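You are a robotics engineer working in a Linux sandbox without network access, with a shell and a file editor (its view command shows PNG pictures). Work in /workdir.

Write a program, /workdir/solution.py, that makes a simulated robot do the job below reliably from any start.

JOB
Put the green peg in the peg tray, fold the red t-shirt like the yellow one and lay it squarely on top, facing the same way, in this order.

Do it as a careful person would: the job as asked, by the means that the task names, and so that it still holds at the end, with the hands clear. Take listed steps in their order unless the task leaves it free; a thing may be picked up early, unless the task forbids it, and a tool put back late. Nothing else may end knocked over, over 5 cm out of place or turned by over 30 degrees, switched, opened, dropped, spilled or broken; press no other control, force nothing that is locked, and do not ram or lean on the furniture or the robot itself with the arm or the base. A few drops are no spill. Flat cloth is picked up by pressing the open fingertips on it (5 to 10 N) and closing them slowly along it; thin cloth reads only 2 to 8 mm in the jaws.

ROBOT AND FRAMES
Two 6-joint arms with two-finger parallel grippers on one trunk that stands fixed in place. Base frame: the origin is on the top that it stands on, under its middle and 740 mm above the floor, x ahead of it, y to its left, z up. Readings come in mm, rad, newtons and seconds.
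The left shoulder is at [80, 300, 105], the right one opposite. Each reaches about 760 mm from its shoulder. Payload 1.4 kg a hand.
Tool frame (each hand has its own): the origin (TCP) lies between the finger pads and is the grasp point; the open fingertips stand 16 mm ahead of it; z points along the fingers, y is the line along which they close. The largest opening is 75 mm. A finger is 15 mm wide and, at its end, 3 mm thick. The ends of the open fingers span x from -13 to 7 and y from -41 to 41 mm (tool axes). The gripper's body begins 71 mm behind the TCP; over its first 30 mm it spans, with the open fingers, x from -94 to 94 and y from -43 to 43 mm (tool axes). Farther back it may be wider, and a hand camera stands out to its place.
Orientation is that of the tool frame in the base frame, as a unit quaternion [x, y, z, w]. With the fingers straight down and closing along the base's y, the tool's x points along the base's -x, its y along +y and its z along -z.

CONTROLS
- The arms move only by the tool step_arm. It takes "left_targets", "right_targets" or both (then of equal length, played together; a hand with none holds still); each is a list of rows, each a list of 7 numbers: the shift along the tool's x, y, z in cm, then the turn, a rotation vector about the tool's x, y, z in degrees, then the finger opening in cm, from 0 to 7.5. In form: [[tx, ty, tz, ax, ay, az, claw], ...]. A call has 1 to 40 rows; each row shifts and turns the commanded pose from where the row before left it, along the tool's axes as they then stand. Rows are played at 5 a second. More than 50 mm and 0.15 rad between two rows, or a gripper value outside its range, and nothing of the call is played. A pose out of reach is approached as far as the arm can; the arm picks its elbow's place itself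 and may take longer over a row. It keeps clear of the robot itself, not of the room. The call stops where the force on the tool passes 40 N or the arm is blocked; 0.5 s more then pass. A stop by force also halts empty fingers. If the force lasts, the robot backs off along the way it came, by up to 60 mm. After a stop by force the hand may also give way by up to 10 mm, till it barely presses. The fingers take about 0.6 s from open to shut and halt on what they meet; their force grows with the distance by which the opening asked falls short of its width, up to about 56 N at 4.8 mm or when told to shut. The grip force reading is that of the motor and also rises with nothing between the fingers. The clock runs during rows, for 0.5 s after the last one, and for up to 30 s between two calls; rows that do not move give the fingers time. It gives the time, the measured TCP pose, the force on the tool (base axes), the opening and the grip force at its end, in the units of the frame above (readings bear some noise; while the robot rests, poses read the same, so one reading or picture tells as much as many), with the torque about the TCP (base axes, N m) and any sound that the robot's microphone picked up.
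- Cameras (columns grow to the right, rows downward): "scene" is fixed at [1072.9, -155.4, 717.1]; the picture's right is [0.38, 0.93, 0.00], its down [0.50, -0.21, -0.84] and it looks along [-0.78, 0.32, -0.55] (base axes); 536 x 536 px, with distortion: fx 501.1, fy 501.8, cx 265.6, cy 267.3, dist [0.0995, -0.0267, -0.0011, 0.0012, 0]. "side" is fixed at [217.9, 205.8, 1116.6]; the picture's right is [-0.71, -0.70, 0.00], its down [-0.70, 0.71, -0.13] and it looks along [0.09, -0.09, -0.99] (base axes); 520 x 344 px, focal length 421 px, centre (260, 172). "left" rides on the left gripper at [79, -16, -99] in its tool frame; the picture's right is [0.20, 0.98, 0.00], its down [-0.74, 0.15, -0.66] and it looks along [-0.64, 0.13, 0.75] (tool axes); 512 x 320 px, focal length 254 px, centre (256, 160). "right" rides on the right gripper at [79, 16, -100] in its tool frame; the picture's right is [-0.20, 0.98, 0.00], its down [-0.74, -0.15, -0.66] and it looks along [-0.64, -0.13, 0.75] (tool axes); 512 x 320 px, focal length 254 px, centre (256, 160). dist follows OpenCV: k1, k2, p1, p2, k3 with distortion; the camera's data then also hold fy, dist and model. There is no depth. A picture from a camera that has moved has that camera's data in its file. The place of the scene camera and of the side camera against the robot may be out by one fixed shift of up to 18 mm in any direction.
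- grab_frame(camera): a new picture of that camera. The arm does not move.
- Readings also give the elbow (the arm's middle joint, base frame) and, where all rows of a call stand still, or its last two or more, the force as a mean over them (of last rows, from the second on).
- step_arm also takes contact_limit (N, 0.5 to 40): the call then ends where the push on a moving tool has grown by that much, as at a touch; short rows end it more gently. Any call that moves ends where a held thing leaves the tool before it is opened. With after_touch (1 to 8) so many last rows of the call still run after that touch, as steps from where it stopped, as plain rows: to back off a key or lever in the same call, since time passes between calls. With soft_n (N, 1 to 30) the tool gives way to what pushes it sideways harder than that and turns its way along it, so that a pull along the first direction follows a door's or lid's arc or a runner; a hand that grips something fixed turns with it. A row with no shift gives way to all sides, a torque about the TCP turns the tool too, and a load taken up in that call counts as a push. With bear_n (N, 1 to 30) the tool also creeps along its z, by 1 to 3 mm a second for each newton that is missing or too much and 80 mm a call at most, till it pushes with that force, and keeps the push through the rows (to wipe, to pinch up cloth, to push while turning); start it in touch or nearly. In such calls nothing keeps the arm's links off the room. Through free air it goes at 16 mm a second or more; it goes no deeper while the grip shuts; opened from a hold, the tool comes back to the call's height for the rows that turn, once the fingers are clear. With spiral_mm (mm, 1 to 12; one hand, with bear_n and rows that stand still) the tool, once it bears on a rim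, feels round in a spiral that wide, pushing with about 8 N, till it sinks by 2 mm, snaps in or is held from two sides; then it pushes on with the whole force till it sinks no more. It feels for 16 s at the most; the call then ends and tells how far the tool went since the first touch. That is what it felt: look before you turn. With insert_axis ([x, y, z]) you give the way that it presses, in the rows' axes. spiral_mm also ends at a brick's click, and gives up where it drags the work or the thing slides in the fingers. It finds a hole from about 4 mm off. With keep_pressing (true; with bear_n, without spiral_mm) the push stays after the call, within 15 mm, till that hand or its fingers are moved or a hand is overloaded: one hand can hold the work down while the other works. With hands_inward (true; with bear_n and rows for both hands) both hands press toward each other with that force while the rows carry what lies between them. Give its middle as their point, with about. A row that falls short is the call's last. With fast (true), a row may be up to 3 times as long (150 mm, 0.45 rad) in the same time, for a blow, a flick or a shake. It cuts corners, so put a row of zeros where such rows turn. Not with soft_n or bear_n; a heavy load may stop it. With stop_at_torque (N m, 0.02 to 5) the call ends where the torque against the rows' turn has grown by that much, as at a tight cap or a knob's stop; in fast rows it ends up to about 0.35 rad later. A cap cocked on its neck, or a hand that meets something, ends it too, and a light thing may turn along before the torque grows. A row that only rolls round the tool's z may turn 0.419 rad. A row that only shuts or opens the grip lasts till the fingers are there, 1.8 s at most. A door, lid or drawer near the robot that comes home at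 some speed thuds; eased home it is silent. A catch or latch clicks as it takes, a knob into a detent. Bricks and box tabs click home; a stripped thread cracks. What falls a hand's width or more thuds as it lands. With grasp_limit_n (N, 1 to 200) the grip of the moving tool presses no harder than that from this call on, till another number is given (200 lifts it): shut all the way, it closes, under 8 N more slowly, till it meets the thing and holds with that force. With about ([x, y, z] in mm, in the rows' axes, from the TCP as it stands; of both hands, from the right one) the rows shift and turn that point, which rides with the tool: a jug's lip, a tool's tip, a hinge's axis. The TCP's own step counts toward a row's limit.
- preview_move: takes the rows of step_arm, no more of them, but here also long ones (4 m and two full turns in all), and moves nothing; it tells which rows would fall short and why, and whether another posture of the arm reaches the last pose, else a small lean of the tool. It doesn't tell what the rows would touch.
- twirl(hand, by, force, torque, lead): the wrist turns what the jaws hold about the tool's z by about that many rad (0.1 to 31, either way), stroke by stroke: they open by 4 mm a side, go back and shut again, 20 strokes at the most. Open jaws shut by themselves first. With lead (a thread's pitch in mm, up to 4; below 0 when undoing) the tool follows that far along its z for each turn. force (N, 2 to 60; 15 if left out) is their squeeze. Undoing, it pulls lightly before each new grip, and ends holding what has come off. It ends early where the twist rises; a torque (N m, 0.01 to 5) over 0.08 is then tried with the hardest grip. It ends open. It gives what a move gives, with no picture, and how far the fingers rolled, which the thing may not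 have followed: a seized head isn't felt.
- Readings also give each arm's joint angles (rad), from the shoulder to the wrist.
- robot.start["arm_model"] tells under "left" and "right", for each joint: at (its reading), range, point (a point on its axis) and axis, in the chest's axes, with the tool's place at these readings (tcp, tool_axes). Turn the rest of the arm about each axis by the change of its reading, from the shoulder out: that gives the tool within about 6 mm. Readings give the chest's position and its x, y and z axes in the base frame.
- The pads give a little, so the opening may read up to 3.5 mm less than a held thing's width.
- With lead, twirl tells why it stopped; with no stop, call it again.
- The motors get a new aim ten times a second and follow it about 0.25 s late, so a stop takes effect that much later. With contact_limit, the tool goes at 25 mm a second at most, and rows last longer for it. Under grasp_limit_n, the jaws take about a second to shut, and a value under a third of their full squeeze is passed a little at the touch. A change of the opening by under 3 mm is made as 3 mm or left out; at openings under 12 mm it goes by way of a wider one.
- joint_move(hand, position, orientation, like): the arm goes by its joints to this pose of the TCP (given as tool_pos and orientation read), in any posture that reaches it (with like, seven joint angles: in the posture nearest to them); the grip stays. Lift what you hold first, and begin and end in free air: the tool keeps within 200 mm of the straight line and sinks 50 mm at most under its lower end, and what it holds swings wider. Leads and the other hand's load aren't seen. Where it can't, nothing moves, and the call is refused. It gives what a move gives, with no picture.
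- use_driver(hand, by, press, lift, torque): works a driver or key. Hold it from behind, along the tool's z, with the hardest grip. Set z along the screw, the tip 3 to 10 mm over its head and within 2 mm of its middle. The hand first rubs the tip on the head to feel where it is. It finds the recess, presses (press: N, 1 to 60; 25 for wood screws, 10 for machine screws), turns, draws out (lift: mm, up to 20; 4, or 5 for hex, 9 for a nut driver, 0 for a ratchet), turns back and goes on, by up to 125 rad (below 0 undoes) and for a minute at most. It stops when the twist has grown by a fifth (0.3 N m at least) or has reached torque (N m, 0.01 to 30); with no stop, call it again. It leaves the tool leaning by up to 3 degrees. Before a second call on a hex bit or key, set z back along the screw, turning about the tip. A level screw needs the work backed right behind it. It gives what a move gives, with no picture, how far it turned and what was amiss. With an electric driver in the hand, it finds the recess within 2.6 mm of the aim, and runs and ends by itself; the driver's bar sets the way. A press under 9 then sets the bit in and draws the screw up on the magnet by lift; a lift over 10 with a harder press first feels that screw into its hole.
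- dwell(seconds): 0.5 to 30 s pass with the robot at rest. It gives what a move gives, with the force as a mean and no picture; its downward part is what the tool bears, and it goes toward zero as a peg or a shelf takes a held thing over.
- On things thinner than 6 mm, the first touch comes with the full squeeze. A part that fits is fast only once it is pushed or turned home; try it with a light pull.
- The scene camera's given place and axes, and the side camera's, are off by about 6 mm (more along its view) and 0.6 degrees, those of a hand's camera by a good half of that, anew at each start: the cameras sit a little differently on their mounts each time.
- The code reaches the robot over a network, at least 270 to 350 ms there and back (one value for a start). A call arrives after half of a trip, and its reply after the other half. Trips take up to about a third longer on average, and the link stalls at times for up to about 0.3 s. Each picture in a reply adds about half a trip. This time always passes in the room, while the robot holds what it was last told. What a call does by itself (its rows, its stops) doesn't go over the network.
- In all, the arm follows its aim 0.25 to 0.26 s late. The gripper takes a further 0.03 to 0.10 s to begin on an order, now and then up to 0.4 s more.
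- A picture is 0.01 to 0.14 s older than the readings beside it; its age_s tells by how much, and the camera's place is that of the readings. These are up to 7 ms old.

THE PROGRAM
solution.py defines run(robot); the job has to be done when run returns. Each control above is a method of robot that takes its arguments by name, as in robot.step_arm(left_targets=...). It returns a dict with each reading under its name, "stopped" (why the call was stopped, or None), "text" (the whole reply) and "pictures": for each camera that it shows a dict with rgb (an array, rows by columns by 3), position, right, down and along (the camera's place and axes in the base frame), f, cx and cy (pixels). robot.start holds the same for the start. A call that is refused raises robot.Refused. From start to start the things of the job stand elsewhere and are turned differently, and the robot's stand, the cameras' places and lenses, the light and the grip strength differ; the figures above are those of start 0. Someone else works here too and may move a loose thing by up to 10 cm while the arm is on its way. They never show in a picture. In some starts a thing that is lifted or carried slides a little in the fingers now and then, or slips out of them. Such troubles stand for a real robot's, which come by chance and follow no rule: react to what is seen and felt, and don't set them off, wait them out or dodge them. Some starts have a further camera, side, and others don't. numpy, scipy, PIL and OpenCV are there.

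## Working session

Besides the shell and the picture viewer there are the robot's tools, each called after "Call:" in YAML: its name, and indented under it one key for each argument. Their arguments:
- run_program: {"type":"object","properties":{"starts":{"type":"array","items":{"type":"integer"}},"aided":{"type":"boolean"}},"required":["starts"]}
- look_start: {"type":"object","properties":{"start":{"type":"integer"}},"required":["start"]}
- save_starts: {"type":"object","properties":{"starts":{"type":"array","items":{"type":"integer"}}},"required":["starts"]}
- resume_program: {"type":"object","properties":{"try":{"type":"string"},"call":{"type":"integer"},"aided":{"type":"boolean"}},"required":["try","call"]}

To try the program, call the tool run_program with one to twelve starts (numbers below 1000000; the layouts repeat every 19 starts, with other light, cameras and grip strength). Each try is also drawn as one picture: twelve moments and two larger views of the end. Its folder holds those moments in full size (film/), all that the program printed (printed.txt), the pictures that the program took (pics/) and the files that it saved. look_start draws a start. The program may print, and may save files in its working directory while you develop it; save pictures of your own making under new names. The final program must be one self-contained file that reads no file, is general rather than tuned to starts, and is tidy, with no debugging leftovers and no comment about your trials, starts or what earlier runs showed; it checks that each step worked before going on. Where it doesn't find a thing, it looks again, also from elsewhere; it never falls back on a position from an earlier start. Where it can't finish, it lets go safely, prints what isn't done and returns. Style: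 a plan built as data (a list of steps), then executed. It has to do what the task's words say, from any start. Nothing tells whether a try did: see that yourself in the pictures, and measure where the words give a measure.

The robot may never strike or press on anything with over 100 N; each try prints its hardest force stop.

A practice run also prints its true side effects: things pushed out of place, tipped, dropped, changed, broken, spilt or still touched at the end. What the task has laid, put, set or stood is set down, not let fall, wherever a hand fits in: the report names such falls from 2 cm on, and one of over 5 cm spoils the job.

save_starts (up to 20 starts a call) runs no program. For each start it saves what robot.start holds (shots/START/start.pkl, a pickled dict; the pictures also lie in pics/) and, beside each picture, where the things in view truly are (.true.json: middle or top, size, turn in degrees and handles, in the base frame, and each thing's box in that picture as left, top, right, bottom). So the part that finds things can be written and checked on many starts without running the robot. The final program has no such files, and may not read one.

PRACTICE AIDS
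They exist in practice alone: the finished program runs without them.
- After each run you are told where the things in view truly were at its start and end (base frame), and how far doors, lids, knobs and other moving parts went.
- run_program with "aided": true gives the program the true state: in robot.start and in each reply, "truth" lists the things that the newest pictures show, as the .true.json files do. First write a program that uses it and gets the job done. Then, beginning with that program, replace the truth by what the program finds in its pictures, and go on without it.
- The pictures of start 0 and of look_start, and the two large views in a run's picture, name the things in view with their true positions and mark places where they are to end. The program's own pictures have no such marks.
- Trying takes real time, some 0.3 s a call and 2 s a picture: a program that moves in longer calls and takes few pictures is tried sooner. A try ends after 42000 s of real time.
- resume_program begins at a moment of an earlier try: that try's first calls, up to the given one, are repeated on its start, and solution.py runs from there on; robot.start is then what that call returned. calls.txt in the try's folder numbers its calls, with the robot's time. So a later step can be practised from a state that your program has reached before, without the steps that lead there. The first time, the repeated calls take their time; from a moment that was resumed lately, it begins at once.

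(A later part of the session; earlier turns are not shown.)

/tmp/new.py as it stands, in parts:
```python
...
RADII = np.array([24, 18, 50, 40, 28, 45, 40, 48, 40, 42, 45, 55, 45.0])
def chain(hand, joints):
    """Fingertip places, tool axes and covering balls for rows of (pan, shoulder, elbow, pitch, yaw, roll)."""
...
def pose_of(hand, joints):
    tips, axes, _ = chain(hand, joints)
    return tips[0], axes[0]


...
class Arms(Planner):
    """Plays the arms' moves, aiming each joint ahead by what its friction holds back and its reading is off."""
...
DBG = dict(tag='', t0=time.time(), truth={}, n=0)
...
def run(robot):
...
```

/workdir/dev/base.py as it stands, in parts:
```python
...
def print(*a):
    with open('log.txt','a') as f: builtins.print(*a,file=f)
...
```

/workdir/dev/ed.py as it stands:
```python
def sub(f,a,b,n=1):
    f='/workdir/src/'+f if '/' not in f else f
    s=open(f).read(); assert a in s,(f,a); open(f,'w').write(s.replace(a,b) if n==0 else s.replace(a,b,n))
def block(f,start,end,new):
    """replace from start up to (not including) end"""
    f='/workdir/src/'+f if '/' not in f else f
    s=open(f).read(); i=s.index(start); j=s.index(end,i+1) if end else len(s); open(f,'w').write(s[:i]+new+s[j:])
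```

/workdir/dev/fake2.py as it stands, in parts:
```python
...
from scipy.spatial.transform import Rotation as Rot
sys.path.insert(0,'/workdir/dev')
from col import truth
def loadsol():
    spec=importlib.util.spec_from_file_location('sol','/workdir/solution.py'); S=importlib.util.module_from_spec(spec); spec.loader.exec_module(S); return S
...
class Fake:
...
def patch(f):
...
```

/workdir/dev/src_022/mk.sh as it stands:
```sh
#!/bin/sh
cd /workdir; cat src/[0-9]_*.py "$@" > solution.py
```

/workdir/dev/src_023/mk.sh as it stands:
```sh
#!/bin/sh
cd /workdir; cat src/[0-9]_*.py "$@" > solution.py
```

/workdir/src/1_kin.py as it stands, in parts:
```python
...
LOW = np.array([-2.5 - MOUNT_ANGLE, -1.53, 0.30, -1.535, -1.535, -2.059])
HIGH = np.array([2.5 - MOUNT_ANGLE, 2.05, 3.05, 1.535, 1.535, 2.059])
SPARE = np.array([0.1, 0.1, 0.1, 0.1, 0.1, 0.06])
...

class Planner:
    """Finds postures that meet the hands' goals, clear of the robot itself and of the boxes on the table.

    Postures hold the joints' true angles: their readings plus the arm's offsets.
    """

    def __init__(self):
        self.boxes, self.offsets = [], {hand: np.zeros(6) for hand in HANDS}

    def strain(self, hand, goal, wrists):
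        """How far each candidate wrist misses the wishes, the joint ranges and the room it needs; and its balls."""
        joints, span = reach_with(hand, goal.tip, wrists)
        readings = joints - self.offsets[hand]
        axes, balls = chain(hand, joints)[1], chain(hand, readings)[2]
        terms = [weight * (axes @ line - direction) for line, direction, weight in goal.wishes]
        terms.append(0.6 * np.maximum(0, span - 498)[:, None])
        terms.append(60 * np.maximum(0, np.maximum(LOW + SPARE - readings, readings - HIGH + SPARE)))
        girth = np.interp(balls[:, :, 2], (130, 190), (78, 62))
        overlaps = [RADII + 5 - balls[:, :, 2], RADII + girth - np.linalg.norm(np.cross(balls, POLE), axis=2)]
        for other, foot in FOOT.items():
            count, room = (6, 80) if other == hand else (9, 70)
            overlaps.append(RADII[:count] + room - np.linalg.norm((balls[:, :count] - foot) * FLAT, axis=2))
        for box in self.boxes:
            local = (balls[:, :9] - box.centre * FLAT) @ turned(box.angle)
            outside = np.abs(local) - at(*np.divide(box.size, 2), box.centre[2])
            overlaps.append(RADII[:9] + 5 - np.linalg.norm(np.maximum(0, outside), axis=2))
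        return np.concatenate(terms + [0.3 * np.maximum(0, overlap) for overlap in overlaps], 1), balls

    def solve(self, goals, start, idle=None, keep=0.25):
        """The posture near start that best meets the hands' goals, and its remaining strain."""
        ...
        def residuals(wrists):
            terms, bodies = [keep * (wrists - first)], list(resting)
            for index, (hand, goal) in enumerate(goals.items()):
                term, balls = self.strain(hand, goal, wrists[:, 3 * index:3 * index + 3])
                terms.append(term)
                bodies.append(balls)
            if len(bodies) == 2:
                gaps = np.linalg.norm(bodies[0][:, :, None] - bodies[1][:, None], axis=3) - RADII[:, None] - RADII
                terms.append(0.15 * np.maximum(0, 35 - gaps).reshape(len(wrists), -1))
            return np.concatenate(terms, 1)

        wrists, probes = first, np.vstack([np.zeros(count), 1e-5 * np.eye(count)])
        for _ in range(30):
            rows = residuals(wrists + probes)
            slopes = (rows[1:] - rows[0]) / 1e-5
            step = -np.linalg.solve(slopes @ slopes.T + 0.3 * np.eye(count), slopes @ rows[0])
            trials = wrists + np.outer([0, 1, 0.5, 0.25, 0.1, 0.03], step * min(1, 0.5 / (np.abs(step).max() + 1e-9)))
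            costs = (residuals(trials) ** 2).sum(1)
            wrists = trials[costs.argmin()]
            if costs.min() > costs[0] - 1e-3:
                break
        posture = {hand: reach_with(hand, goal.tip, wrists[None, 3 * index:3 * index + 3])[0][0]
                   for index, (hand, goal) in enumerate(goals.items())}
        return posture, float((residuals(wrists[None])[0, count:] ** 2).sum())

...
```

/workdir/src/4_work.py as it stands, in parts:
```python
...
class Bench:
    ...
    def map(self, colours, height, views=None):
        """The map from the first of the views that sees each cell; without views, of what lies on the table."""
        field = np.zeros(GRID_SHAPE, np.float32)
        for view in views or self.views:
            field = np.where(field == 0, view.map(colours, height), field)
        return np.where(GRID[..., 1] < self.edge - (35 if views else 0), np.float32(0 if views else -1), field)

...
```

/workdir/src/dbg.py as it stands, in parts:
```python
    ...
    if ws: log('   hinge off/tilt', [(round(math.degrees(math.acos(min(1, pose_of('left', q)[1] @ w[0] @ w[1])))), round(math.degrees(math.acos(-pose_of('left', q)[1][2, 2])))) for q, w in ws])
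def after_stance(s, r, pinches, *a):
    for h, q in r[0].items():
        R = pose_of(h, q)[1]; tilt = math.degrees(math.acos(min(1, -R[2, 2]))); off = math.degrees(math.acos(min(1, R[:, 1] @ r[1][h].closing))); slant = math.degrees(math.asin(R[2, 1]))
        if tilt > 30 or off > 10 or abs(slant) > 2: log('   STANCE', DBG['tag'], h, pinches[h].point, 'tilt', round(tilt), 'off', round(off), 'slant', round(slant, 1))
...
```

```bash
cd /workdir; sed -i 's/def after_stance(s, r, pinches, \*a):/def after_stance(s, r, pinches, *a, **k):/' src/dbg.py; src/mk.sh src/dbg.py dev/r21.py;  python3 dev/fake2.py $(seq 0 18) > /tmp/o.txt; grep "WARN\|SETB\|SHORT\|Not done\|start\|STANCE lay\|Error" /tmp/o.txt | cut -c1-220; grep hinge /tmp/o.txt | grep -v '^   hinge off/tilt \[([0-9]*, [0-9]*)\]$'| sed -n '1,14p'; grep -h hinge runs/024_start103/log.txt | grep -v '^   hinge off/tilt \[([0-9]*, [0-9]*)\]$' | tail -9
```

```text
start 0 cpu 5.3 clock 208.9
   STANCE lay_on_pile right [ 108. -340.    4.] tilt 31 off 0 slant -0.0
   STANCE lay_on_pile left [ 241. -340.    4.] tilt 28 off 11 slant 0.6
start 1 cpu 5.4 clock 210.8
   STANCE lay_on_pile left [ 241.  -340.1    4. ] tilt 28 off 11 slant 0.6
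start 2 cpu 5.4 clock 217.4
   STANCE lay_on_pile left [ 241.  -341.1    4. ] tilt 28 off 12 slant 0.6
start 3 cpu 5.2 clock 207.9
   STANCE lay_on_pile right [ 108. -302.    4.] tilt 32 off 0 slant 0.0
start 4 cpu 5.2 clock 210.2
   STANCE lay_on_pile right [ 108. -302.    4.] tilt 33 off 0 slant 0.0
start 5 cpu 5.3 clock 203.7
   STANCE lay_on_pile right [ 108. -302.    4.] tilt 31 off 0 slant -0.0
start 6 cpu 5.5 clock 217.5
   STANCE lay_on_pile right [ 108. -302.    4.] tilt 30 off 0 slant -0.0
start 7 cpu 5.4 clock 218.3
   STANCE lay_on_pile right [ 108.  -341.1    4. ] tilt 32 off 0 slant -0.0
   STANCE lay_on_pile left [ 241.  -341.1    4. ] tilt 28 off 12 slant 0.6
start 8 cpu 5.4 clock 225.0
   STANCE lay_on_pile right [ 108. -302.    4.] tilt 33 off 0 slant 0.0
start 9 cpu 5.3 clock 213.2
   STANCE lay_on_pile right [ 108.  -341.1    4. ] tilt 31 off 0 slant 0.0
   STANCE lay_on_pile left [ 241.  -341.1    4. ] tilt 28 off 12 slant 0.6
start 10 cpu 5.6 clock 227.9
   STANCE lay_on_pile right [ 108.  -341.1    4. ] tilt 31 off 0 slant 0.0
   STANCE lay_on_pile left [ 241.  -341.1    4. ] tilt 28 off 12 slant 0.6
start 11 cpu 5.0 clock 215.6
   STANCE lay_on_pile right [ 108. -302.    4.] tilt 31 off 0 slant 0.0
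WARN lay_on_pile CLOSE 67 22 row,ballL,ballR [7, 3, 3] of 8 [array([ 246.5, -273.1,  142.2]), array([  95.2, -282. ,  133.9])]
start 12 cpu 4.9 clock 203.7
   STANCE lay_on_pile left [ 241.  -340.7    4. ] tilt 28 off 12 slant 0.6
start 13 cpu 4.9 clock 208.4
   STANCE lay_on_pile right [ 108. -302.    4.] tilt 33 off 0 slant -0.0
start 14 cpu 5.1 clock 213.0
   STANCE lay_on_pile left [ 241.  -341.1    4. ] tilt 28 off 12 slant 0.6
start 15 cpu 4.9 clock 205.5
   STANCE lay_on_pile left [ 241.  -340.1    4. ] tilt 28 off 11 slant 0.6
start 16 cpu 5.0 clock 212.9
   STANCE lay_on_pile right [ 108.  -340.1    4. ] tilt 33 off 0 slant 0.0
   STANCE lay_on_pile left [ 241.  -340.1    4. ] tilt 28 off 11 slant 0.6
WARN lay_on_pile LIMIT right [ 408.3 -304.6  128.6] [ -12.3   46.7   43.9   65.1   34.9 -117.4]
start 17 cpu 5.4 clock 215.9
WARN open_heap OWN right [  21.8 -285.5  120.8]
   STANCE lay_on_pile left [ 241.  -341.1    4. ] tilt 28 off 12 slant 0.6
start 18 cpu 5.3 clock 200.0
   STANCE lay_on_pile right [ 108.  -340.1    4. ] tilt 31 off 0 slant -0.0
   STANCE lay_on_pile left [ 241.  -340.1    4. ] tilt 28 off 11 slant 0.6
   hinge off/tilt [(0, 0), (24, 27), (20, 23), (8, 24), (0, 30)]
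   hinge off/tilt [(0, 0), (24, 27), (18, 22), (9, 29), (0, 30)]
   hinge off/tilt [(0, 0), (0, 0), (12, 16), (21, 29), (19, 29)]
   hinge off/tilt [(16, 24), (12, 29), (8, 25), (3, 26), (0, 31), (3, 21)]
   hinge off/tilt [(1, 14), (8, 11)]
   hinge off/tilt [(2, 28), (6, 27), (26, 36), (8, 45), (25, 46), (30, 49), (27, 41), (4, 30), (10, 26), (12, 24), (12, 23), (7, 20), (7, 20), (7, 20), (7, 20), (7, 20)]
   hinge off/tilt [(2, 28), (6, 27), (26, 36)]
   hinge off/tilt [(5, 43), (19, 45), (24, 48)]
   hinge off/tilt [(22, 39), (19, 28), (19, 24), (17, 23), (14, 22)]
   hinge off/tilt [(8, 20), (7, 20), (7, 20), (7, 20), (7, 20)]
   hinge off/tilt [(7, 20), (7, 20)]
   hinge off/tilt [(0, 0), (24, 27), (20, 23), (9, 30), (0, 30)]
   hinge off/tilt [(0, 0), (22, 28), (16, 22), (7, 24), (0, 30)]
   hinge off/tilt [(0, 0), (0, 0), (12, 16), (21, 29), (19, 29)]
   hinge off/tilt [(4, 14), (6, 12)]
   hinge off/tilt [(6, 22), (16, 47), (29, 56), (36, 37), (50, 27), (39, 20), (21, 10), (17, 10)]
   hinge off/tilt [(2, 30), (26, 44), (1, 49), (7, 28), (6, 22), (10, 22), (9, 20), (7, 21)]
   hinge off/tilt [(1, 27), (15, 28), (14, 38), (9, 43), (2, 46), (11, 47), (12, 40), (13, 28), (3, 26), (8, 25), (8, 25), (7, 21), (6, 22), (6, 22), (7, 21), (7, 21)]
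   hinge off/tilt [(2, 30), (4, 31), (40, 33)]
   hinge off/tilt [(6, 43), (2, 45), (1, 47)]
   hinge off/tilt [(2, 40), (6, 30), (12, 27), (17, 24), (16, 23)]
   hinge off/tilt [(7, 21), (8, 21), (7, 21), (7, 21), (7, 21)]
   hinge off/tilt [(7, 21), (7, 21)]
```

```bash
cd /workdir; cat > dev/laypath.py <<'EOF'
import sys; sys.path.insert(0,'/workdir/dev')
import fake2,os,glob,itertools,numpy as np
from fake2 import *
os.makedirs('/tmp/fk',exist_ok=True); os.chdir('/tmp/fk')
for n in map(int,sys.argv[1:]):
    S=fake2.S=loadsol(); f=Fake(n); patch(f); np.set_printoptions(precision=0,sign=' ',floatmode='fixed')
    inner=S.Arms.through
    def through(self,posture,stations,idle=None):
        r=inner(self,posture,stations,idle)
        if S.DBG['tag']=='lay_on_pile' and len(stations)>10:
            print('start',n)
            for q,st in zip(r[0],stations):
                b=[S.chain(h,q[h]-self.offsets[h])[2][0] for h in S.HANDS]; G=np.linalg.norm(b[0][:,None]-b[1],axis=2)-S.RADII[:,None]-S.RADII
                line=''
                for h in ('right','left'):
                    t,A=S.pose_of(h,q[h]); w=st[h].wishes[3]; off=math.degrees(math.acos(min(1,A@w[0]@w[1])))
                    line+=f' {h[0]} {t!s:18} wrist {np.degrees(q[h][3:])!s:20} z {100*A[:,2]!s:18} hinge {off:3.0f} |'
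                print(line,'gap %.0f'%G.min())
        return r
    S.Arms.through=through
    S.run(f)
EOF
python3 dev/laypath.py 0 3 16 11
```

```text
start 0
 r [ 106. -335.   56.] wrist [ 36.  14. -18.]     z [ 49.   6. -87.]   hinge   2 | l [ 243. -335.   56.] wrist [ 77. -27.  84.]     z [-44. -15. -88.]   hinge   2 | gap 35
 r [ 106. -315.  149.] wrist [ 45. -17. -13.]     z [ 57. -29. -77.]   hinge   4 | l [ 243. -315.  149.] wrist [ 81. -22.  81.]     z [-36. -26. -89.]   hinge   6 | gap 39
 r [ 139. -276.  260.] wrist [ 80.   7. -11.]     z [ 49.   6. -87.]   hinge   2 | l [ 275. -265.  260.] wrist [ 82. -22.  53.]     z [-31. -50. -80.]   hinge  26 | gap 38
 r [ 247. -286.  353.] wrist [ 74.  -3. -39.]     z [ 75.  -5. -66.]   hinge   8 | l [ 363. -214.  353.] wrist [ 80. -10.  59.]     z [  1. -71. -70.]   hinge   8 | gap 45
 r [ 372. -307.  372.] wrist [ 52.   8. -78.]     z [ 88.   7. -47.]   hinge   3 | l [ 433. -184.  372.] wrist [82. -7. 74.]        z [ 18. -70. -69.]   hinge  25 | gap 50
 r [ 501. -311.  372.] wrist [ 19.  30. -97.]     z [ 93.  35. -14.]   hinge  12 | l [ 499. -170.  372.] wrist [ 76.  14.  64.]     z [ 52. -55. -65.]   hinge  30 | gap 58
 r [ 458. -312.  332.] wrist [ 34.  30. -97.]     z [ 87.  36. -35.]   hinge  11 | l [ 456. -171.  332.] wrist [ 82.  16.  50.]     z [ 45. -48. -75.]   hinge  27 | gap 44
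 r [ 386. -300.  271.] wrist [ 62.  28. -98.]     z [ 68.  36. -64.]   hinge  10 | l [ 388. -159.  267.] wrist [ 82.   9.  13.]     z [ 28. -41. -87.]   hinge   4 | gap 41
 r [ 322. -289.  262.] wrist [ 75.  27. -98.]     z [ 54.  37. -75.]   hinge   9 | l [ 328. -148.  254.] wrist [ 82.   5.  10.]     z [ 16. -41. -90.]   hinge  10 | gap 36
 r [ 283. -289.  236.] wrist [ 83.  27. -99.]     z [ 42.  38. -82.]   hinge   9 | l [ 289. -148.  228.] wrist [ 78.   2.   5.]     z [  7. -40. -92.]   hinge  12 | gap 31
 r [ 270. -289.  214.] wrist [  83.   27. -100.]  z [ 35.  40. -85.]   hinge   8 | l [ 276. -148.  206.] wrist [74. -0.  2.]        z [  2. -39. -92.]   hinge  12 | gap 32
 r [ 321. -289.  209.] wrist [  83.   30. -111.]  z [ 38.  44. -81.]   hinge   9 | l [ 327. -148.  201.] wrist [77. -4.  3.]        z [  2. -34. -94.]   hinge   7 | gap 47
 r [ 387. -295.  151.] wrist [  69.   30. -111.]  z [ 44.  44. -79.]   hinge  10 | l [ 391. -154.  145.] wrist [65. -7. 13.]        z [  3. -34. -94.]   hinge   7 | gap 51
 r [ 409. -305.   98.] wrist [  63.   26. -101.]  z [ 44.  37. -82.]   hinge   9 | l [ 409. -164.   96.] wrist [55. -8. 15.]        z [  3. -34. -94.]   hinge   7 | gap 35
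 r [ 457. -312.   84.] wrist [  49.   27. -100.]  z [ 56.  37. -74.]   hinge   9 | l [ 455. -171.   84.] wrist [55. -9. 21.]        z [  2. -34. -94.]   hinge   7 | gap 44
 r [ 480. -312.   66.] wrist [ 42.  27. -99.]     z [ 60.  37. -71.]   hinge  10 | l [ 478. -171.   66.] wrist [ 53. -10.  23.]     z [  2. -34. -94.]   hinge   7 | gap 49
Done.
start 3
 r [ 106. -297.   56.] wrist [ 34.   6. -10.]     z [ 50.   0. -87.]   hinge   2 | l [ 243. -297.   56.] wrist [ 82. -24.  93.]     z [-40.  -2. -92.]   hinge   0 | gap 35
 r [ 106. -277.  149.] wrist [54. -9. -5.]        z [ 49. -14. -86.]   hinge   3 | l [ 243. -277.  149.] wrist [ 82. -23.  88.]     z [-39. -19. -90.]   hinge   4 | gap 33
 r [ 139. -236.  260.] wrist [80.  5. -1.]        z [ 48.   9. -87.]   hinge   3 | l [ 275. -225.  260.] wrist [ 82. -18.  91.]     z [-27. -44. -86.]   hinge   6 | gap 39
 r [ 247. -244.  353.] wrist [ 74.  16. -13.]     z [ 75.  22. -63.]   hinge  25 | l [ 363. -172.  353.] wrist [82. -5. 53.]        z [  9. -68. -73.]   hinge  24 | gap 74
 r [ 372. -261.  372.] wrist [ 49.   4. -70.]     z [ 89.  10. -45.]   hinge   5 | l [ 433. -138.  372.] wrist [81. -9. 38.]        z [ 24. -71. -67.]   hinge  25 | gap 72
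 r [ 501. -261.  372.] wrist [ 25.  23. -98.]     z [ 92.  34. -19.]   hinge  14 | l [ 499. -120.  372.] wrist [ 81.   8.  53.]     z [ 49. -54. -68.]   hinge  12 | gap 66
 r [ 458. -262.  332.] wrist [ 33.  24. -96.]     z [ 86.  35. -36.]   hinge  13 | l [ 456. -121.  332.] wrist [ 82.   6.  48.]     z [ 37. -51. -77.]   hinge  14 | gap 58
 r [ 386. -250.  271.] wrist [ 61.  25. -93.]     z [ 66.  38. -65.]   hinge  10 | l [ 388. -109.  267.] wrist [ 82.   2.  36.]     z [ 19. -42. -89.]   hinge  13 | gap 40
 r [ 322. -239.  262.] wrist [ 77.  26. -94.]     z [ 50.  41. -76.]   hinge   8 | l [328. -98. 254.]   wrist [ 82.   5.  13.]     z [ 16. -42. -90.]   hinge   1 | gap 40
 r [ 283. -239.  236.] wrist [ 80.  26. -94.]     z [ 40.  41. -82.]   hinge   8 | l [289. -98. 228.]   wrist [ 79.   2.  11.]     z [  7. -40. -92.]   hinge   6 | gap 34
 r [ 270. -239.  214.] wrist [ 80.  27. -94.]     z [ 33.  43. -84.]   hinge   7 | l [276. -98. 206.]   wrist [75. -1. 10.]        z [  1. -39. -92.]   hinge   7 | gap 34
 r [ 321. -239.  209.] wrist [ 80.  26. -95.]     z [ 37.  42. -83.]   hinge   7 | l [327. -98. 201.]   wrist [80. -6. 15.]        z [ -2. -31. -95.]   hinge   5 | gap 35
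 r [ 387. -245.  151.] wrist [  70.   29. -114.]  z [ 39.  46. -80.]   hinge  16 | l [ 391. -104.  145.] wrist [ 68.   0.  24.]     z [ 12. -25. -96.]   hinge   9 | gap 36
 r [ 409. -255.   98.] wrist [  64.   29. -112.]  z [ 38.  45. -81.]   hinge  15 | l [ 409. -114.   96.] wrist [57. -2. 24.]        z [ 10. -26. -96.]   hinge   9 | gap 34
 r [ 457. -262.   84.] wrist [ 49.  26. -95.]     z [ 53.  40. -75.]   hinge   9 | l [ 455. -121.   84.] wrist [ 57. -10.  34.]     z [  1. -30. -95.]   hinge   6 | gap 37
 r [ 480. -262.   66.] wrist [ 42.  26. -95.]     z [ 58.  40. -72.]   hinge   9 | l [ 478. -121.   66.] wrist [ 54. -11.  37.]     z [  0. -30. -95.]   hinge   6 | gap 42
Done.
start 16
 r [ 106. -335.   56.] wrist [ 34.  17. -18.]     z [ 52.   8. -85.]   hinge   2 | l [ 243. -335.   56.] wrist [ 78. -27.  86.]     z [-45. -14. -88.]   hinge   4 | gap 36
 r [ 106. -315.  149.] wrist [ 51.   8. -13.]     z [ 55.  -1. -84.]   hinge   0 | l [ 243. -315.  149.] wrist [ 82. -27.  85.]     z [-44. -25. -86.]   hinge   3 | gap 40
 r [ 139. -276.  260.] wrist [78.  9. -8.]        z [ 51.   8. -85.]   hinge   2 | l [ 275. -265.  260.] wrist [ 81. -26.  83.]     z [-37. -47. -80.]   hinge   4 | gap 43
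 r [ 247. -286.  353.] wrist [ 72.  -1. -36.]     z [ 76.  -2. -65.]   hinge   9 | l [ 363. -214.  353.] wrist [ 81. -13.  67.]     z [ -2. -71. -71.]   hinge   4 | gap 49
 r [ 372. -307.  372.] wrist [ 52.  11. -78.]     z [ 88.  11. -47.]   hinge   4 | l [ 433. -184.  372.] wrist [ 76.   5.  49.]     z [ 34. -68. -65.]   hinge   2 | gap 40
 r [ 501. -311.  372.] wrist [ 13.  35. -92.]     z [91. 41. -9.]      hinge  10 | l [ 499. -170.  372.] wrist [ 73.  21.  36.]     z [ 62. -52. -59.]   hinge   5 | gap 66
 r [ 458. -312.  332.] wrist [ 34.  36. -94.]     z [ 85.  42. -32.]   hinge   9 | l [ 456. -171.  332.] wrist [ 81.  14.  29.]     z [ 46. -50. -73.]   hinge   7 | gap 60
 r [ 386. -300.  271.] wrist [ 59.  35. -98.]     z [ 67.  44. -59.]   hinge   8 | l [ 388. -159.  267.] wrist [ 78.   7.  20.]     z [ 26. -46. -85.]   hinge  10 | gap 50
 r [ 322. -289.  262.] wrist [  78.   30. -101.]  z [ 53.  41. -74.]   hinge   9 | l [ 328. -148.  254.] wrist [ 82.   2.   3.]     z [ 12. -42. -90.]   hinge   3 | gap 47
 r [ 283. -289.  236.] wrist [  86.   29. -101.]  z [ 40.  41. -82.]   hinge   9 | l [ 289. -148.  228.] wrist [ 78.   0.   1.]     z [  5. -40. -91.]   hinge   8 | gap 36
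 r [ 270. -289.  214.] wrist [  86.   28. -101.]  z [ 34.  42. -84.]   hinge   9 | l [ 276. -148.  206.] wrist [74. -1. -0.]        z [  2. -39. -92.]   hinge   9 | gap 33
 r [ 321. -289.  209.] wrist [ 80.  25. -96.]     z [ 42.  36. -83.]   hinge  12 | l [ 327. -148.  201.] wrist [76. -2.  1.]        z [  5. -35. -94.]   hinge   6 | gap 29
 r [ 387. -295.  151.] wrist [  69.   34. -115.]  z [ 43.  49. -76.]   hinge  11 | l [ 391. -154.  145.] wrist [ 64.   4.  13.]     z [ 17. -29. -94.]   hinge  10 | gap 38
 r [ 409. -305.   98.] wrist [  62.   29. -101.]  z [ 44.  41. -80.]   hinge   9 | l [ 409. -164.   96.] wrist [53. -8. 14.]        z [  3. -36. -93.]   hinge   6 | gap 37
 r [ 457. -312.   84.] wrist [  49.   29. -100.]  z [ 56.  40. -73.]   hinge  10 | l [ 455. -171.   84.] wrist [55. -9. 21.]        z [  2. -34. -94.]   hinge   7 | gap 42
 r [ 480. -312.   66.] wrist [ 42.  29. -99.]     z [ 60.  39. -69.]   hinge  10 | l [ 478. -171.   66.] wrist [ 53. -10.  23.]     z [  2. -34. -94.]   hinge   7 | gap 46
Done.
start 11
 r [ 106. -297.   56.] wrist [34.  6. -9.]        z [ 49.   1. -87.]   hinge   2 | l [ 243. -297.   56.] wrist [ 82. -24.  93.]     z [-40.  -2. -92.]   hinge   0 | gap 35
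 r [ 106. -277.  149.] wrist [ 60.   5.   1.]     z [ 42.   2. -91.]   hinge   9 | l [ 243. -277.  149.] wrist [82. -8. 36.]        z [-14. -25. -96.]   hinge  53 | gap 20
 r [ 139. -236.  260.] wrist [80.  1. -1.]        z [ 48.   4. -88.]   hinge   2 | l [ 275. -225.  260.] wrist [ 82. -18.  90.]     z [-26. -44. -86.]   hinge   7 | gap 34
 r [ 247. -244.  353.] wrist [ 75. -16. -39.]     z [ 74. -13. -66.]   hinge   3 | l [ 363. -172.  353.] wrist [83. -5. 30.]        z [ 11. -69. -72.]   hinge  47 | gap 57
 r [ 372. -261.  372.] wrist [ 51.   2. -77.]     z [ 88.   8. -47.]   hinge   4 | l [ 433. -138.  372.] wrist [ 83.   5.  44.]     z [ 36. -62. -69.]   hinge  15 | gap 46
 r [ 501. -261.  372.] wrist [ 15.  29. -92.]     z [ 91.  40. -12.]   hinge   8 | l [ 499. -120.  372.] wrist [ 82.  20.  45.]     z [ 60. -44. -67.]   hinge   3 | gap 61
 r [ 458. -262.  332.] wrist [ 36.  29. -93.]     z [ 84.  41. -36.]   hinge   8 | l [ 456. -121.  332.] wrist [ 82.  13.  35.]     z [ 46. -46. -76.]   hinge   4 | gap 58
 r [ 386. -250.  271.] wrist [ 60.  28. -94.]     z [ 65.  42. -63.]   hinge   7 | l [ 388. -109.  267.] wrist [ 80.   5.  30.]     z [ 24. -43. -87.]   hinge   6 | gap 46
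 r [ 322. -239.  262.] wrist [ 76.  27. -93.]     z [ 51.  43. -75.]   hinge   6 | l [328. -98. 254.]   wrist [ 82.   3.  25.]     z [ 13. -42. -90.]   hinge  12 | gap 40
 r [ 283. -239.  236.] wrist [ 80.  27. -93.]     z [ 40.  42. -81.]   hinge   7 | l [289. -98. 228.]   wrist [ 80.   1.  20.]     z [  4. -39. -92.]   hinge  14 | gap 34
 r [ 270. -239.  214.] wrist [ 80.  26. -95.]     z [ 33.  42. -84.]   hinge   7 | l [276. -98. 206.]   wrist [79. -5.  5.]        z [ -5. -33. -94.]   hinge   5 | gap 35
 r [ 321. -239.  209.] wrist [ 80.  25. -94.]     z [ 38.  41. -83.]   hinge   7 | l [327. -98. 201.]   wrist [80. -7. 15.]        z [ -3. -32. -95.]   hinge   5 | gap 35
 r [ 387. -245.  151.] wrist [ 67.  26. -95.]     z [ 43.  41. -80.]   hinge   7 | l [ 391. -104.  145.] wrist [ 67. -10.  25.]     z [ -1. -33. -94.]   hinge   5 | gap 39
 r [ 409. -255.   98.] wrist [ 61.  26. -95.]     z [ 42.  40. -81.]   hinge   8 | l [ 409. -114.   96.] wrist [ 56. -10.  25.]     z [  0. -33. -94.]   hinge   5 | gap 36
 r [ 457. -262.   84.] wrist [ 49.  25. -95.]     z [ 53.  39. -75.]   hinge   9 | l [ 455. -121.   84.] wrist [ 57. -10.  34.]     z [  1. -30. -95.]   hinge   6 | gap 37
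 r [ 480. -262.   66.] wrist [ 42.  26. -95.]     z [ 58.  39. -72.]   hinge   9 | l [ 478. -121.   66.] wrist [ 54. -11.  37.]     z [  0. -30. -95.]   hinge   6 | gap 42
Done.
```

```bash
cd /workdir; cat > /tmp/e4.py <<'EOF'
import sys; sys.path.insert(0,'/workdir/dev')
from ed import *
sub('1_kin.py','''class Planner:''','''def excess(values, softness):
    """The values' positive parts, with the kink at zero rounded off."""
    return softness * np.logaddexp(0, values / softness)


class Planner:''')
sub('1_kin.py','0.6 * np.maximum(0, span - 498)[:, None]','0.6 * excess(span - 499, 1.2)[:, None]')
sub('1_kin.py','60 * np.maximum(0, np.maximum(LOW + SPARE - readings, readings - HIGH + SPARE))','60 * excess(np.maximum(LOW + SPARE - readings, readings - HIGH + SPARE), 0.008)')
sub('1_kin.py','[0.3 * np.maximum(0, overlap) for overlap in overlaps]','[0.3 * excess(overlap, 1.2) for overlap in overlaps]')
sub('1_kin.py','0.15 * np.maximum(0, 35 - gaps).reshape','0.15 * excess(34 - gaps, 2.0).reshape')
block('1_kin.py','        for _ in range(30):','        posture = {hand: reach_with','''        for _ in range(40):
            rows = residuals(wrists + probes)
            slopes = (rows[1:] - rows[0]) / 1e-5
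            steps = [np.linalg.solve(slopes @ slopes.T + damping * np.eye(count), slopes @ rows[0]) for damping in (0.3, 10, 300)]
            trials = np.array([wrists] + [wrists - part * step * min(1, 0.3 / (np.abs(step).max() + 1e-9))
                                          for step in steps for part in (1, 0.4, 0.1)])
            costs = (residuals(trials) ** 2).sum(1)
            wrists = trials[costs.argmin()]
            if costs.min() > costs[0] - 1e-3:
                break
''')
EOF
python3 /tmp/e4.py; src/mk.sh src/dbg.py dev/r21.py; time python3 dev/laypath.py 0 3 16 11
```

```text
start 0
 r [ 106. -335.   56.] wrist [ 35.  12. -18.]     z [ 50.   3. -87.]   hinge   2 | l [ 243. -335.   56.] wrist [ 76. -26.  83.]     z [-43. -16. -89.]   hinge   2 | gap 35
 r [ 106. -315.  149.] wrist [ 58.  15. -14.]     z [ 48.  10. -87.]   hinge   3 | l [ 243. -315.  149.] wrist [ 81. -26.  84.]     z [-42. -26. -87.]   hinge   3 | gap 35
 r [ 139. -276.  260.] wrist [82.  9. -9.]        z [ 46.   9. -88.]   hinge   4 | l [ 275. -265.  260.] wrist [ 81. -23.  82.]     z [-34. -47. -81.]   hinge   5 | gap 36
 r [ 247. -286.  353.] wrist [ 75. -10. -43.]     z [ 73. -12. -67.]   hinge   2 | l [ 363. -214.  353.] wrist [ 81. -13.  67.]     z [ -3. -70. -71.]   hinge   4 | gap 38
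 r [ 372. -307.  372.] wrist [ 51.   9. -78.]     z [ 88.   9. -47.]   hinge   3 | l [ 433. -184.  372.] wrist [ 78.   5.  49.]     z [ 34. -67. -66.]   hinge   2 | gap 42
 r [ 501. -311.  372.] wrist [ 12.  33. -92.]     z [92. 39. -9.]      hinge   9 | l [ 499. -170.  372.] wrist [ 72.  22.  36.]     z [ 63. -51. -59.]   hinge   5 | gap 67
 r [ 458. -312.  332.] wrist [ 34.  34. -96.]     z [ 86.  40. -33.]   hinge   9 | l [ 456. -171.  332.] wrist [ 81.  15.  25.]     z [ 47. -50. -73.]   hinge   4 | gap 64
 r [ 386. -300.  271.] wrist [ 61.  31. -99.]     z [ 67.  39. -63.]   hinge   9 | l [ 388. -159.  267.] wrist [ 82.   3.  12.]     z [ 21. -45. -87.]   hinge   2 | gap 56
 r [ 322. -289.  262.] wrist [  77.   29. -100.]  z [ 53.  39. -75.]   hinge   9 | l [ 328. -148.  254.] wrist [ 82.   1.   3.]     z [ 11. -43. -89.]   hinge   2 | gap 50
 r [ 283. -289.  236.] wrist [  83.   27. -101.]  z [ 42.  39. -82.]   hinge   9 | l [ 289. -148.  228.] wrist [81. -1. -4.]        z [  3. -37. -93.]   hinge   5 | gap 39
 r [ 270. -289.  214.] wrist [  82.   27. -102.]  z [ 36.  40. -84.]   hinge   8 | l [ 276. -148.  206.] wrist [77. -3. -6.]        z [ -1. -35. -94.]   hinge   6 | gap 37
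 r [ 321. -289.  209.] wrist [  80.   27. -101.]  z [ 41.  40. -82.]   hinge   9 | l [ 327. -148.  201.] wrist [77. -4.  3.]        z [  1. -34. -94.]   hinge   7 | gap 38
 r [ 387. -295.  151.] wrist [  66.   27. -100.]  z [ 46.  39. -80.]   hinge   9 | l [ 391. -154.  145.] wrist [66. -7. 13.]        z [  2. -33. -94.]   hinge   7 | gap 40
 r [ 409. -305.   98.] wrist [  62.   27. -101.]  z [ 45.  39. -81.]   hinge   9 | l [ 409. -164.   96.] wrist [56. -9. 15.]        z [  1. -34. -94.]   hinge   7 | gap 38
 r [ 457. -312.   84.] wrist [  48.   28. -100.]  z [ 56.  38. -73.]   hinge  10 | l [ 455. -171.   84.] wrist [56. -9. 20.]        z [  2. -33. -94.]   hinge   7 | gap 45
 r [ 480. -312.   66.] wrist [ 41.  28. -99.]     z [ 61.  38. -70.]   hinge  10 | l [ 478. -171.   66.] wrist [ 53. -10.  23.]     z [  2. -33. -94.]   hinge   7 | gap 49
Done.
start 3
 r [ 106. -297.   56.] wrist [ 34.   6. -10.]     z [ 49.   1. -87.]   hinge   2 | l [ 243. -297.   56.] wrist [ 81. -24.  93.]     z [-41.  -3. -91.]   hinge   0 | gap 35
 r [ 106. -277.  149.] wrist [57. 10. -6.]        z [ 47.   9. -88.]   hinge   4 | l [ 243. -277.  149.] wrist [ 81. -23.  94.]     z [-38. -19. -90.]   hinge   2 | gap 35
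 r [ 139. -236.  260.] wrist [80.  2. -1.]        z [ 48.   6. -87.]   hinge   3 | l [ 275. -225.  260.] wrist [ 81. -19.  91.]     z [-28. -44. -85.]   hinge   6 | gap 37
 r [ 247. -244.  353.] wrist [ 75. -14. -38.]     z [ 74. -10. -66.]   hinge   4 | l [ 363. -172.  353.] wrist [ 82. -11.  78.]     z [  1. -68. -73.]   hinge   4 | gap 38
 r [ 372. -261.  372.] wrist [ 51.   5. -75.]     z [ 88.  11. -47.]   hinge   2 | l [ 433. -138.  372.] wrist [ 82.   5.  59.]     z [ 34. -63. -70.]   hinge   0 | gap 40
 r [ 501. -261.  372.] wrist [ 15.  29. -91.]     z [ 91.  41. -11.]   hinge   8 | l [ 499. -120.  372.] wrist [ 81.  18.  45.]     z [ 59. -46. -67.]   hinge   3 | gap 63
 r [ 458. -262.  332.] wrist [ 35.  30. -93.]     z [ 84.  41. -35.]   hinge   8 | l [ 456. -121.  332.] wrist [ 82.  13.  36.]     z [ 46. -46. -76.]   hinge   4 | gap 58
 r [ 386. -250.  271.] wrist [ 61.  27. -94.]     z [ 65.  41. -64.]   hinge   8 | l [ 388. -109.  267.] wrist [ 82.   4.  24.]     z [ 23. -42. -88.]   hinge   1 | gap 47
 r [ 322. -239.  262.] wrist [ 76.  26. -94.]     z [ 51.  41. -76.]   hinge   8 | l [328. -98. 254.]   wrist [ 82.   2.  13.]     z [ 13. -43. -89.]   hinge   1 | gap 44
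 r [ 283. -239.  236.] wrist [ 80.  25. -94.]     z [ 40.  41. -82.]   hinge   8 | l [289. -98. 228.]   wrist [81. -2.  7.]        z [  1. -37. -93.]   hinge   2 | gap 37
 r [ 270. -239.  214.] wrist [ 80.  26. -95.]     z [ 34.  42. -84.]   hinge   7 | l [276. -98. 206.]   wrist [79. -6.  5.]        z [ -6. -33. -94.]   hinge   5 | gap 36
 r [ 321. -239.  209.] wrist [ 79.  26. -94.]     z [ 38.  42. -82.]   hinge   7 | l [327. -98. 201.]   wrist [79. -8. 15.]        z [ -4. -32. -95.]   hinge   5 | gap 37
 r [ 387. -245.  151.] wrist [ 66.  26. -95.]     z [ 44.  41. -80.]   hinge   8 | l [ 391. -104.  145.] wrist [ 68. -10.  26.]     z [ -2. -32. -95.]   hinge   6 | gap 37
 r [ 409. -255.   98.] wrist [ 61.  27. -96.]     z [ 42.  42. -81.]   hinge   7 | l [ 409. -114.   96.] wrist [ 58. -12.  29.]     z [ -4. -33. -94.]   hinge   5 | gap 37
 r [ 457. -262.   84.] wrist [ 48.  26. -95.]     z [ 54.  40. -75.]   hinge   9 | l [ 455. -121.   84.] wrist [ 56. -11.  34.]     z [ -0. -31. -95.]   hinge   6 | gap 39
 r [ 480. -262.   66.] wrist [ 42.  26. -95.]     z [ 58.  39. -71.]   hinge   9 | l [ 478. -121.   66.] wrist [ 54. -11.  37.]     z [  0. -31. -95.]   hinge   6 | gap 43
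Done.
start 16
 r [ 106. -335.   56.] wrist [ 34.  17. -18.]     z [ 52.   8. -85.]   hinge   2 | l [ 243. -335.   56.] wrist [ 76. -26.  84.]     z [-43. -16. -89.]   hinge   2 | gap 35
 r [ 106. -315.  149.] wrist [ 57.  17. -14.]     z [ 50.  12. -86.]   hinge   4 | l [ 243. -315.  149.] wrist [ 81. -25.  84.]     z [-41. -26. -87.]   hinge   4 | gap 35
 r [ 139. -276.  260.] wrist [84. 12. -9.]        z [ 45.  13. -88.]   hinge   6 | l [ 275. -265.  260.] wrist [ 81. -23.  83.]     z [-34. -47. -81.]   hinge   5 | gap 36
 r [ 247. -286.  353.] wrist [ 75.  -7. -43.]     z [ 74.  -9. -67.]   hinge   2 | l [ 363. -214.  353.] wrist [ 81. -13.  67.]     z [ -3. -70. -71.]   hinge   4 | gap 38
 r [ 372. -307.  372.] wrist [ 51.  11. -78.]     z [ 88.  12. -46.]   hinge   4 | l [ 433. -184.  372.] wrist [ 77.   5.  49.]     z [ 34. -67. -66.]   hinge   2 | gap 42
 r [ 501. -311.  372.] wrist [ 12.  35. -92.]     z [91. 41. -8.]      hinge  10 | l [ 499. -170.  372.] wrist [ 72.  22.  36.]     z [ 63. -51. -59.]   hinge   5 | gap 66
 r [ 458. -312.  332.] wrist [ 34.  36. -96.]     z [ 85.  42. -32.]   hinge  10 | l [ 456. -171.  332.] wrist [ 81.  15.  25.]     z [ 47. -50. -73.]   hinge   4 | gap 63
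 r [ 386. -300.  271.] wrist [  61.   33. -100.]  z [ 67.  42. -62.]   hinge  10 | l [ 388. -159.  267.] wrist [ 82.   3.  12.]     z [ 21. -45. -87.]   hinge   2 | gap 55
 r [ 322. -289.  262.] wrist [  77.   31. -101.]  z [ 53.  42. -74.]   hinge  10 | l [ 328. -148.  254.] wrist [ 81.   1.   3.]     z [ 12. -43. -89.]   hinge   2 | gap 50
 r [ 283. -289.  236.] wrist [  86.   29. -102.]  z [ 40.  42. -82.]   hinge  10 | l [ 289. -148.  228.] wrist [81. -1. -4.]        z [  3. -37. -93.]   hinge   5 | gap 38
 r [ 270. -289.  214.] wrist [  86.   29. -103.]  z [ 34.  43. -84.]   hinge   9 | l [ 276. -148.  206.] wrist [77. -3. -6.]        z [ -1. -35. -94.]   hinge   6 | gap 37
 r [ 321. -289.  209.] wrist [  80.   29. -101.]  z [ 41.  42. -81.]   hinge   9 | l [ 327. -148.  201.] wrist [77. -4.  3.]        z [  1. -34. -94.]   hinge   7 | gap 38
 r [ 387. -295.  151.] wrist [  67.   29. -101.]  z [ 46.  42. -78.]   hinge  10 | l [ 391. -154.  145.] wrist [66. -7. 13.]        z [  2. -34. -94.]   hinge   7 | gap 39
 r [ 409. -305.   98.] wrist [  62.   29. -101.]  z [ 45.  42. -79.]   hinge  10 | l [ 409. -164.   96.] wrist [56. -9. 15.]        z [  1. -34. -94.]   hinge   7 | gap 38
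 r [ 457. -312.   84.] wrist [  48.   30. -100.]  z [ 56.  41. -72.]   hinge  10 | l [ 455. -171.   84.] wrist [55. -9. 20.]        z [  2. -33. -94.]   hinge   7 | gap 44
 r [ 480. -312.   66.] wrist [  41.   30. -100.]  z [ 60.  40. -69.]   hinge  11 | l [ 478. -171.   66.] wrist [ 53. -10.  23.]     z [  2. -33. -94.]   hinge   7 | gap 48
Done.
start 11
 r [ 106. -297.   56.] wrist [ 34.   8. -10.]     z [ 49.   3. -87.]   hinge   2 | l [ 243. -297.   56.] wrist [ 80. -24.  94.]     z [-40.  -4. -91.]   hinge   0 | gap 35
 r [ 106. -277.  149.] wrist [58. 10. -6.]        z [ 46.   9. -88.]   hinge   4 | l [ 243. -277.  149.] wrist [ 81. -23.  94.]     z [-38. -19. -91.]   hinge   2 | gap 35
 r [ 139. -236.  260.] wrist [80.  2. -1.]        z [ 49.   5. -87.]   hinge   2 | l [ 275. -225.  260.] wrist [ 81. -19.  91.]     z [-28. -44. -85.]   hinge   6 | gap 37
 r [ 247. -244.  353.] wrist [ 75. -14. -38.]     z [ 74. -11. -66.]   hinge   4 | l [ 363. -172.  353.] wrist [ 82. -10.  78.]     z [  2. -68. -73.]   hinge   4 | gap 39
 r [ 372. -261.  372.] wrist [ 51.   4. -75.]     z [ 88.  11. -47.]   hinge   2 | l [ 433. -138.  372.] wrist [ 82.   5.  59.]     z [ 35. -63. -70.]   hinge   0 | gap 40
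 r [ 501. -261.  372.] wrist [ 15.  29. -91.]     z [ 91.  41. -11.]   hinge   8 | l [ 499. -120.  372.] wrist [ 81.  19.  45.]     z [ 59. -46. -67.]   hinge   3 | gap 64
 r [ 458. -262.  332.] wrist [ 35.  29. -93.]     z [ 84.  41. -35.]   hinge   8 | l [ 456. -121.  332.] wrist [ 82.  13.  36.]     z [ 46. -46. -76.]   hinge   4 | gap 59
 r [ 386. -250.  271.] wrist [ 61.  27. -94.]     z [ 65.  41. -64.]   hinge   8 | l [ 388. -109.  267.] wrist [ 82.   4.  24.]     z [ 23. -42. -88.]   hinge   1 | gap 48
 r [ 322. -239.  262.] wrist [ 76.  25. -94.]     z [ 51.  40. -76.]   hinge   8 | l [328. -98. 254.]   wrist [ 82.   2.  13.]     z [ 13. -43. -89.]   hinge   2 | gap 45
 r [ 283. -239.  236.] wrist [ 79.  25. -94.]     z [ 40.  40. -82.]   hinge   8 | l [289. -98. 228.]   wrist [81. -2.  7.]        z [  2. -37. -93.]   hinge   2 | gap 38
 r [ 270. -239.  214.] wrist [ 79.  26. -95.]     z [ 34.  42. -84.]   hinge   7 | l [276. -98. 206.]   wrist [79. -5.  5.]        z [ -5. -33. -94.]   hinge   5 | gap 36
 r [ 321. -239.  209.] wrist [ 79.  26. -94.]     z [ 38.  41. -83.]   hinge   7 | l [327. -98. 201.]   wrist [80. -8. 15.]        z [ -3. -32. -95.]   hinge   5 | gap 37
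 r [ 387. -245.  151.] wrist [ 66.  26. -94.]     z [ 44.  41. -80.]   hinge   8 | l [ 391. -104.  145.] wrist [ 68. -10.  26.]     z [ -2. -32. -95.]   hinge   6 | gap 37
 r [ 409. -255.   98.] wrist [ 61.  26. -96.]     z [ 42.  41. -81.]   hinge   8 | l [ 409. -114.   96.] wrist [ 58. -12.  29.]     z [ -4. -32. -95.]   hinge   5 | gap 37
 r [ 457. -262.   84.] wrist [ 48.  26. -95.]     z [ 54.  39. -75.]   hinge   9 | l [ 455. -121.   84.] wrist [ 57. -10.  34.]     z [ -0. -31. -95.]   hinge   6 | gap 39
 r [ 480. -262.   66.] wrist [ 42.  26. -95.]     z [ 58.  39. -71.]   hinge   9 | l [ 478. -121.   66.] wrist [ 54. -11.  37.]     z [  0. -31. -95.]   hinge   6 | gap 43
Done.
real	0m26.539s
user	0m26.613s
sys	0m0.240s
```

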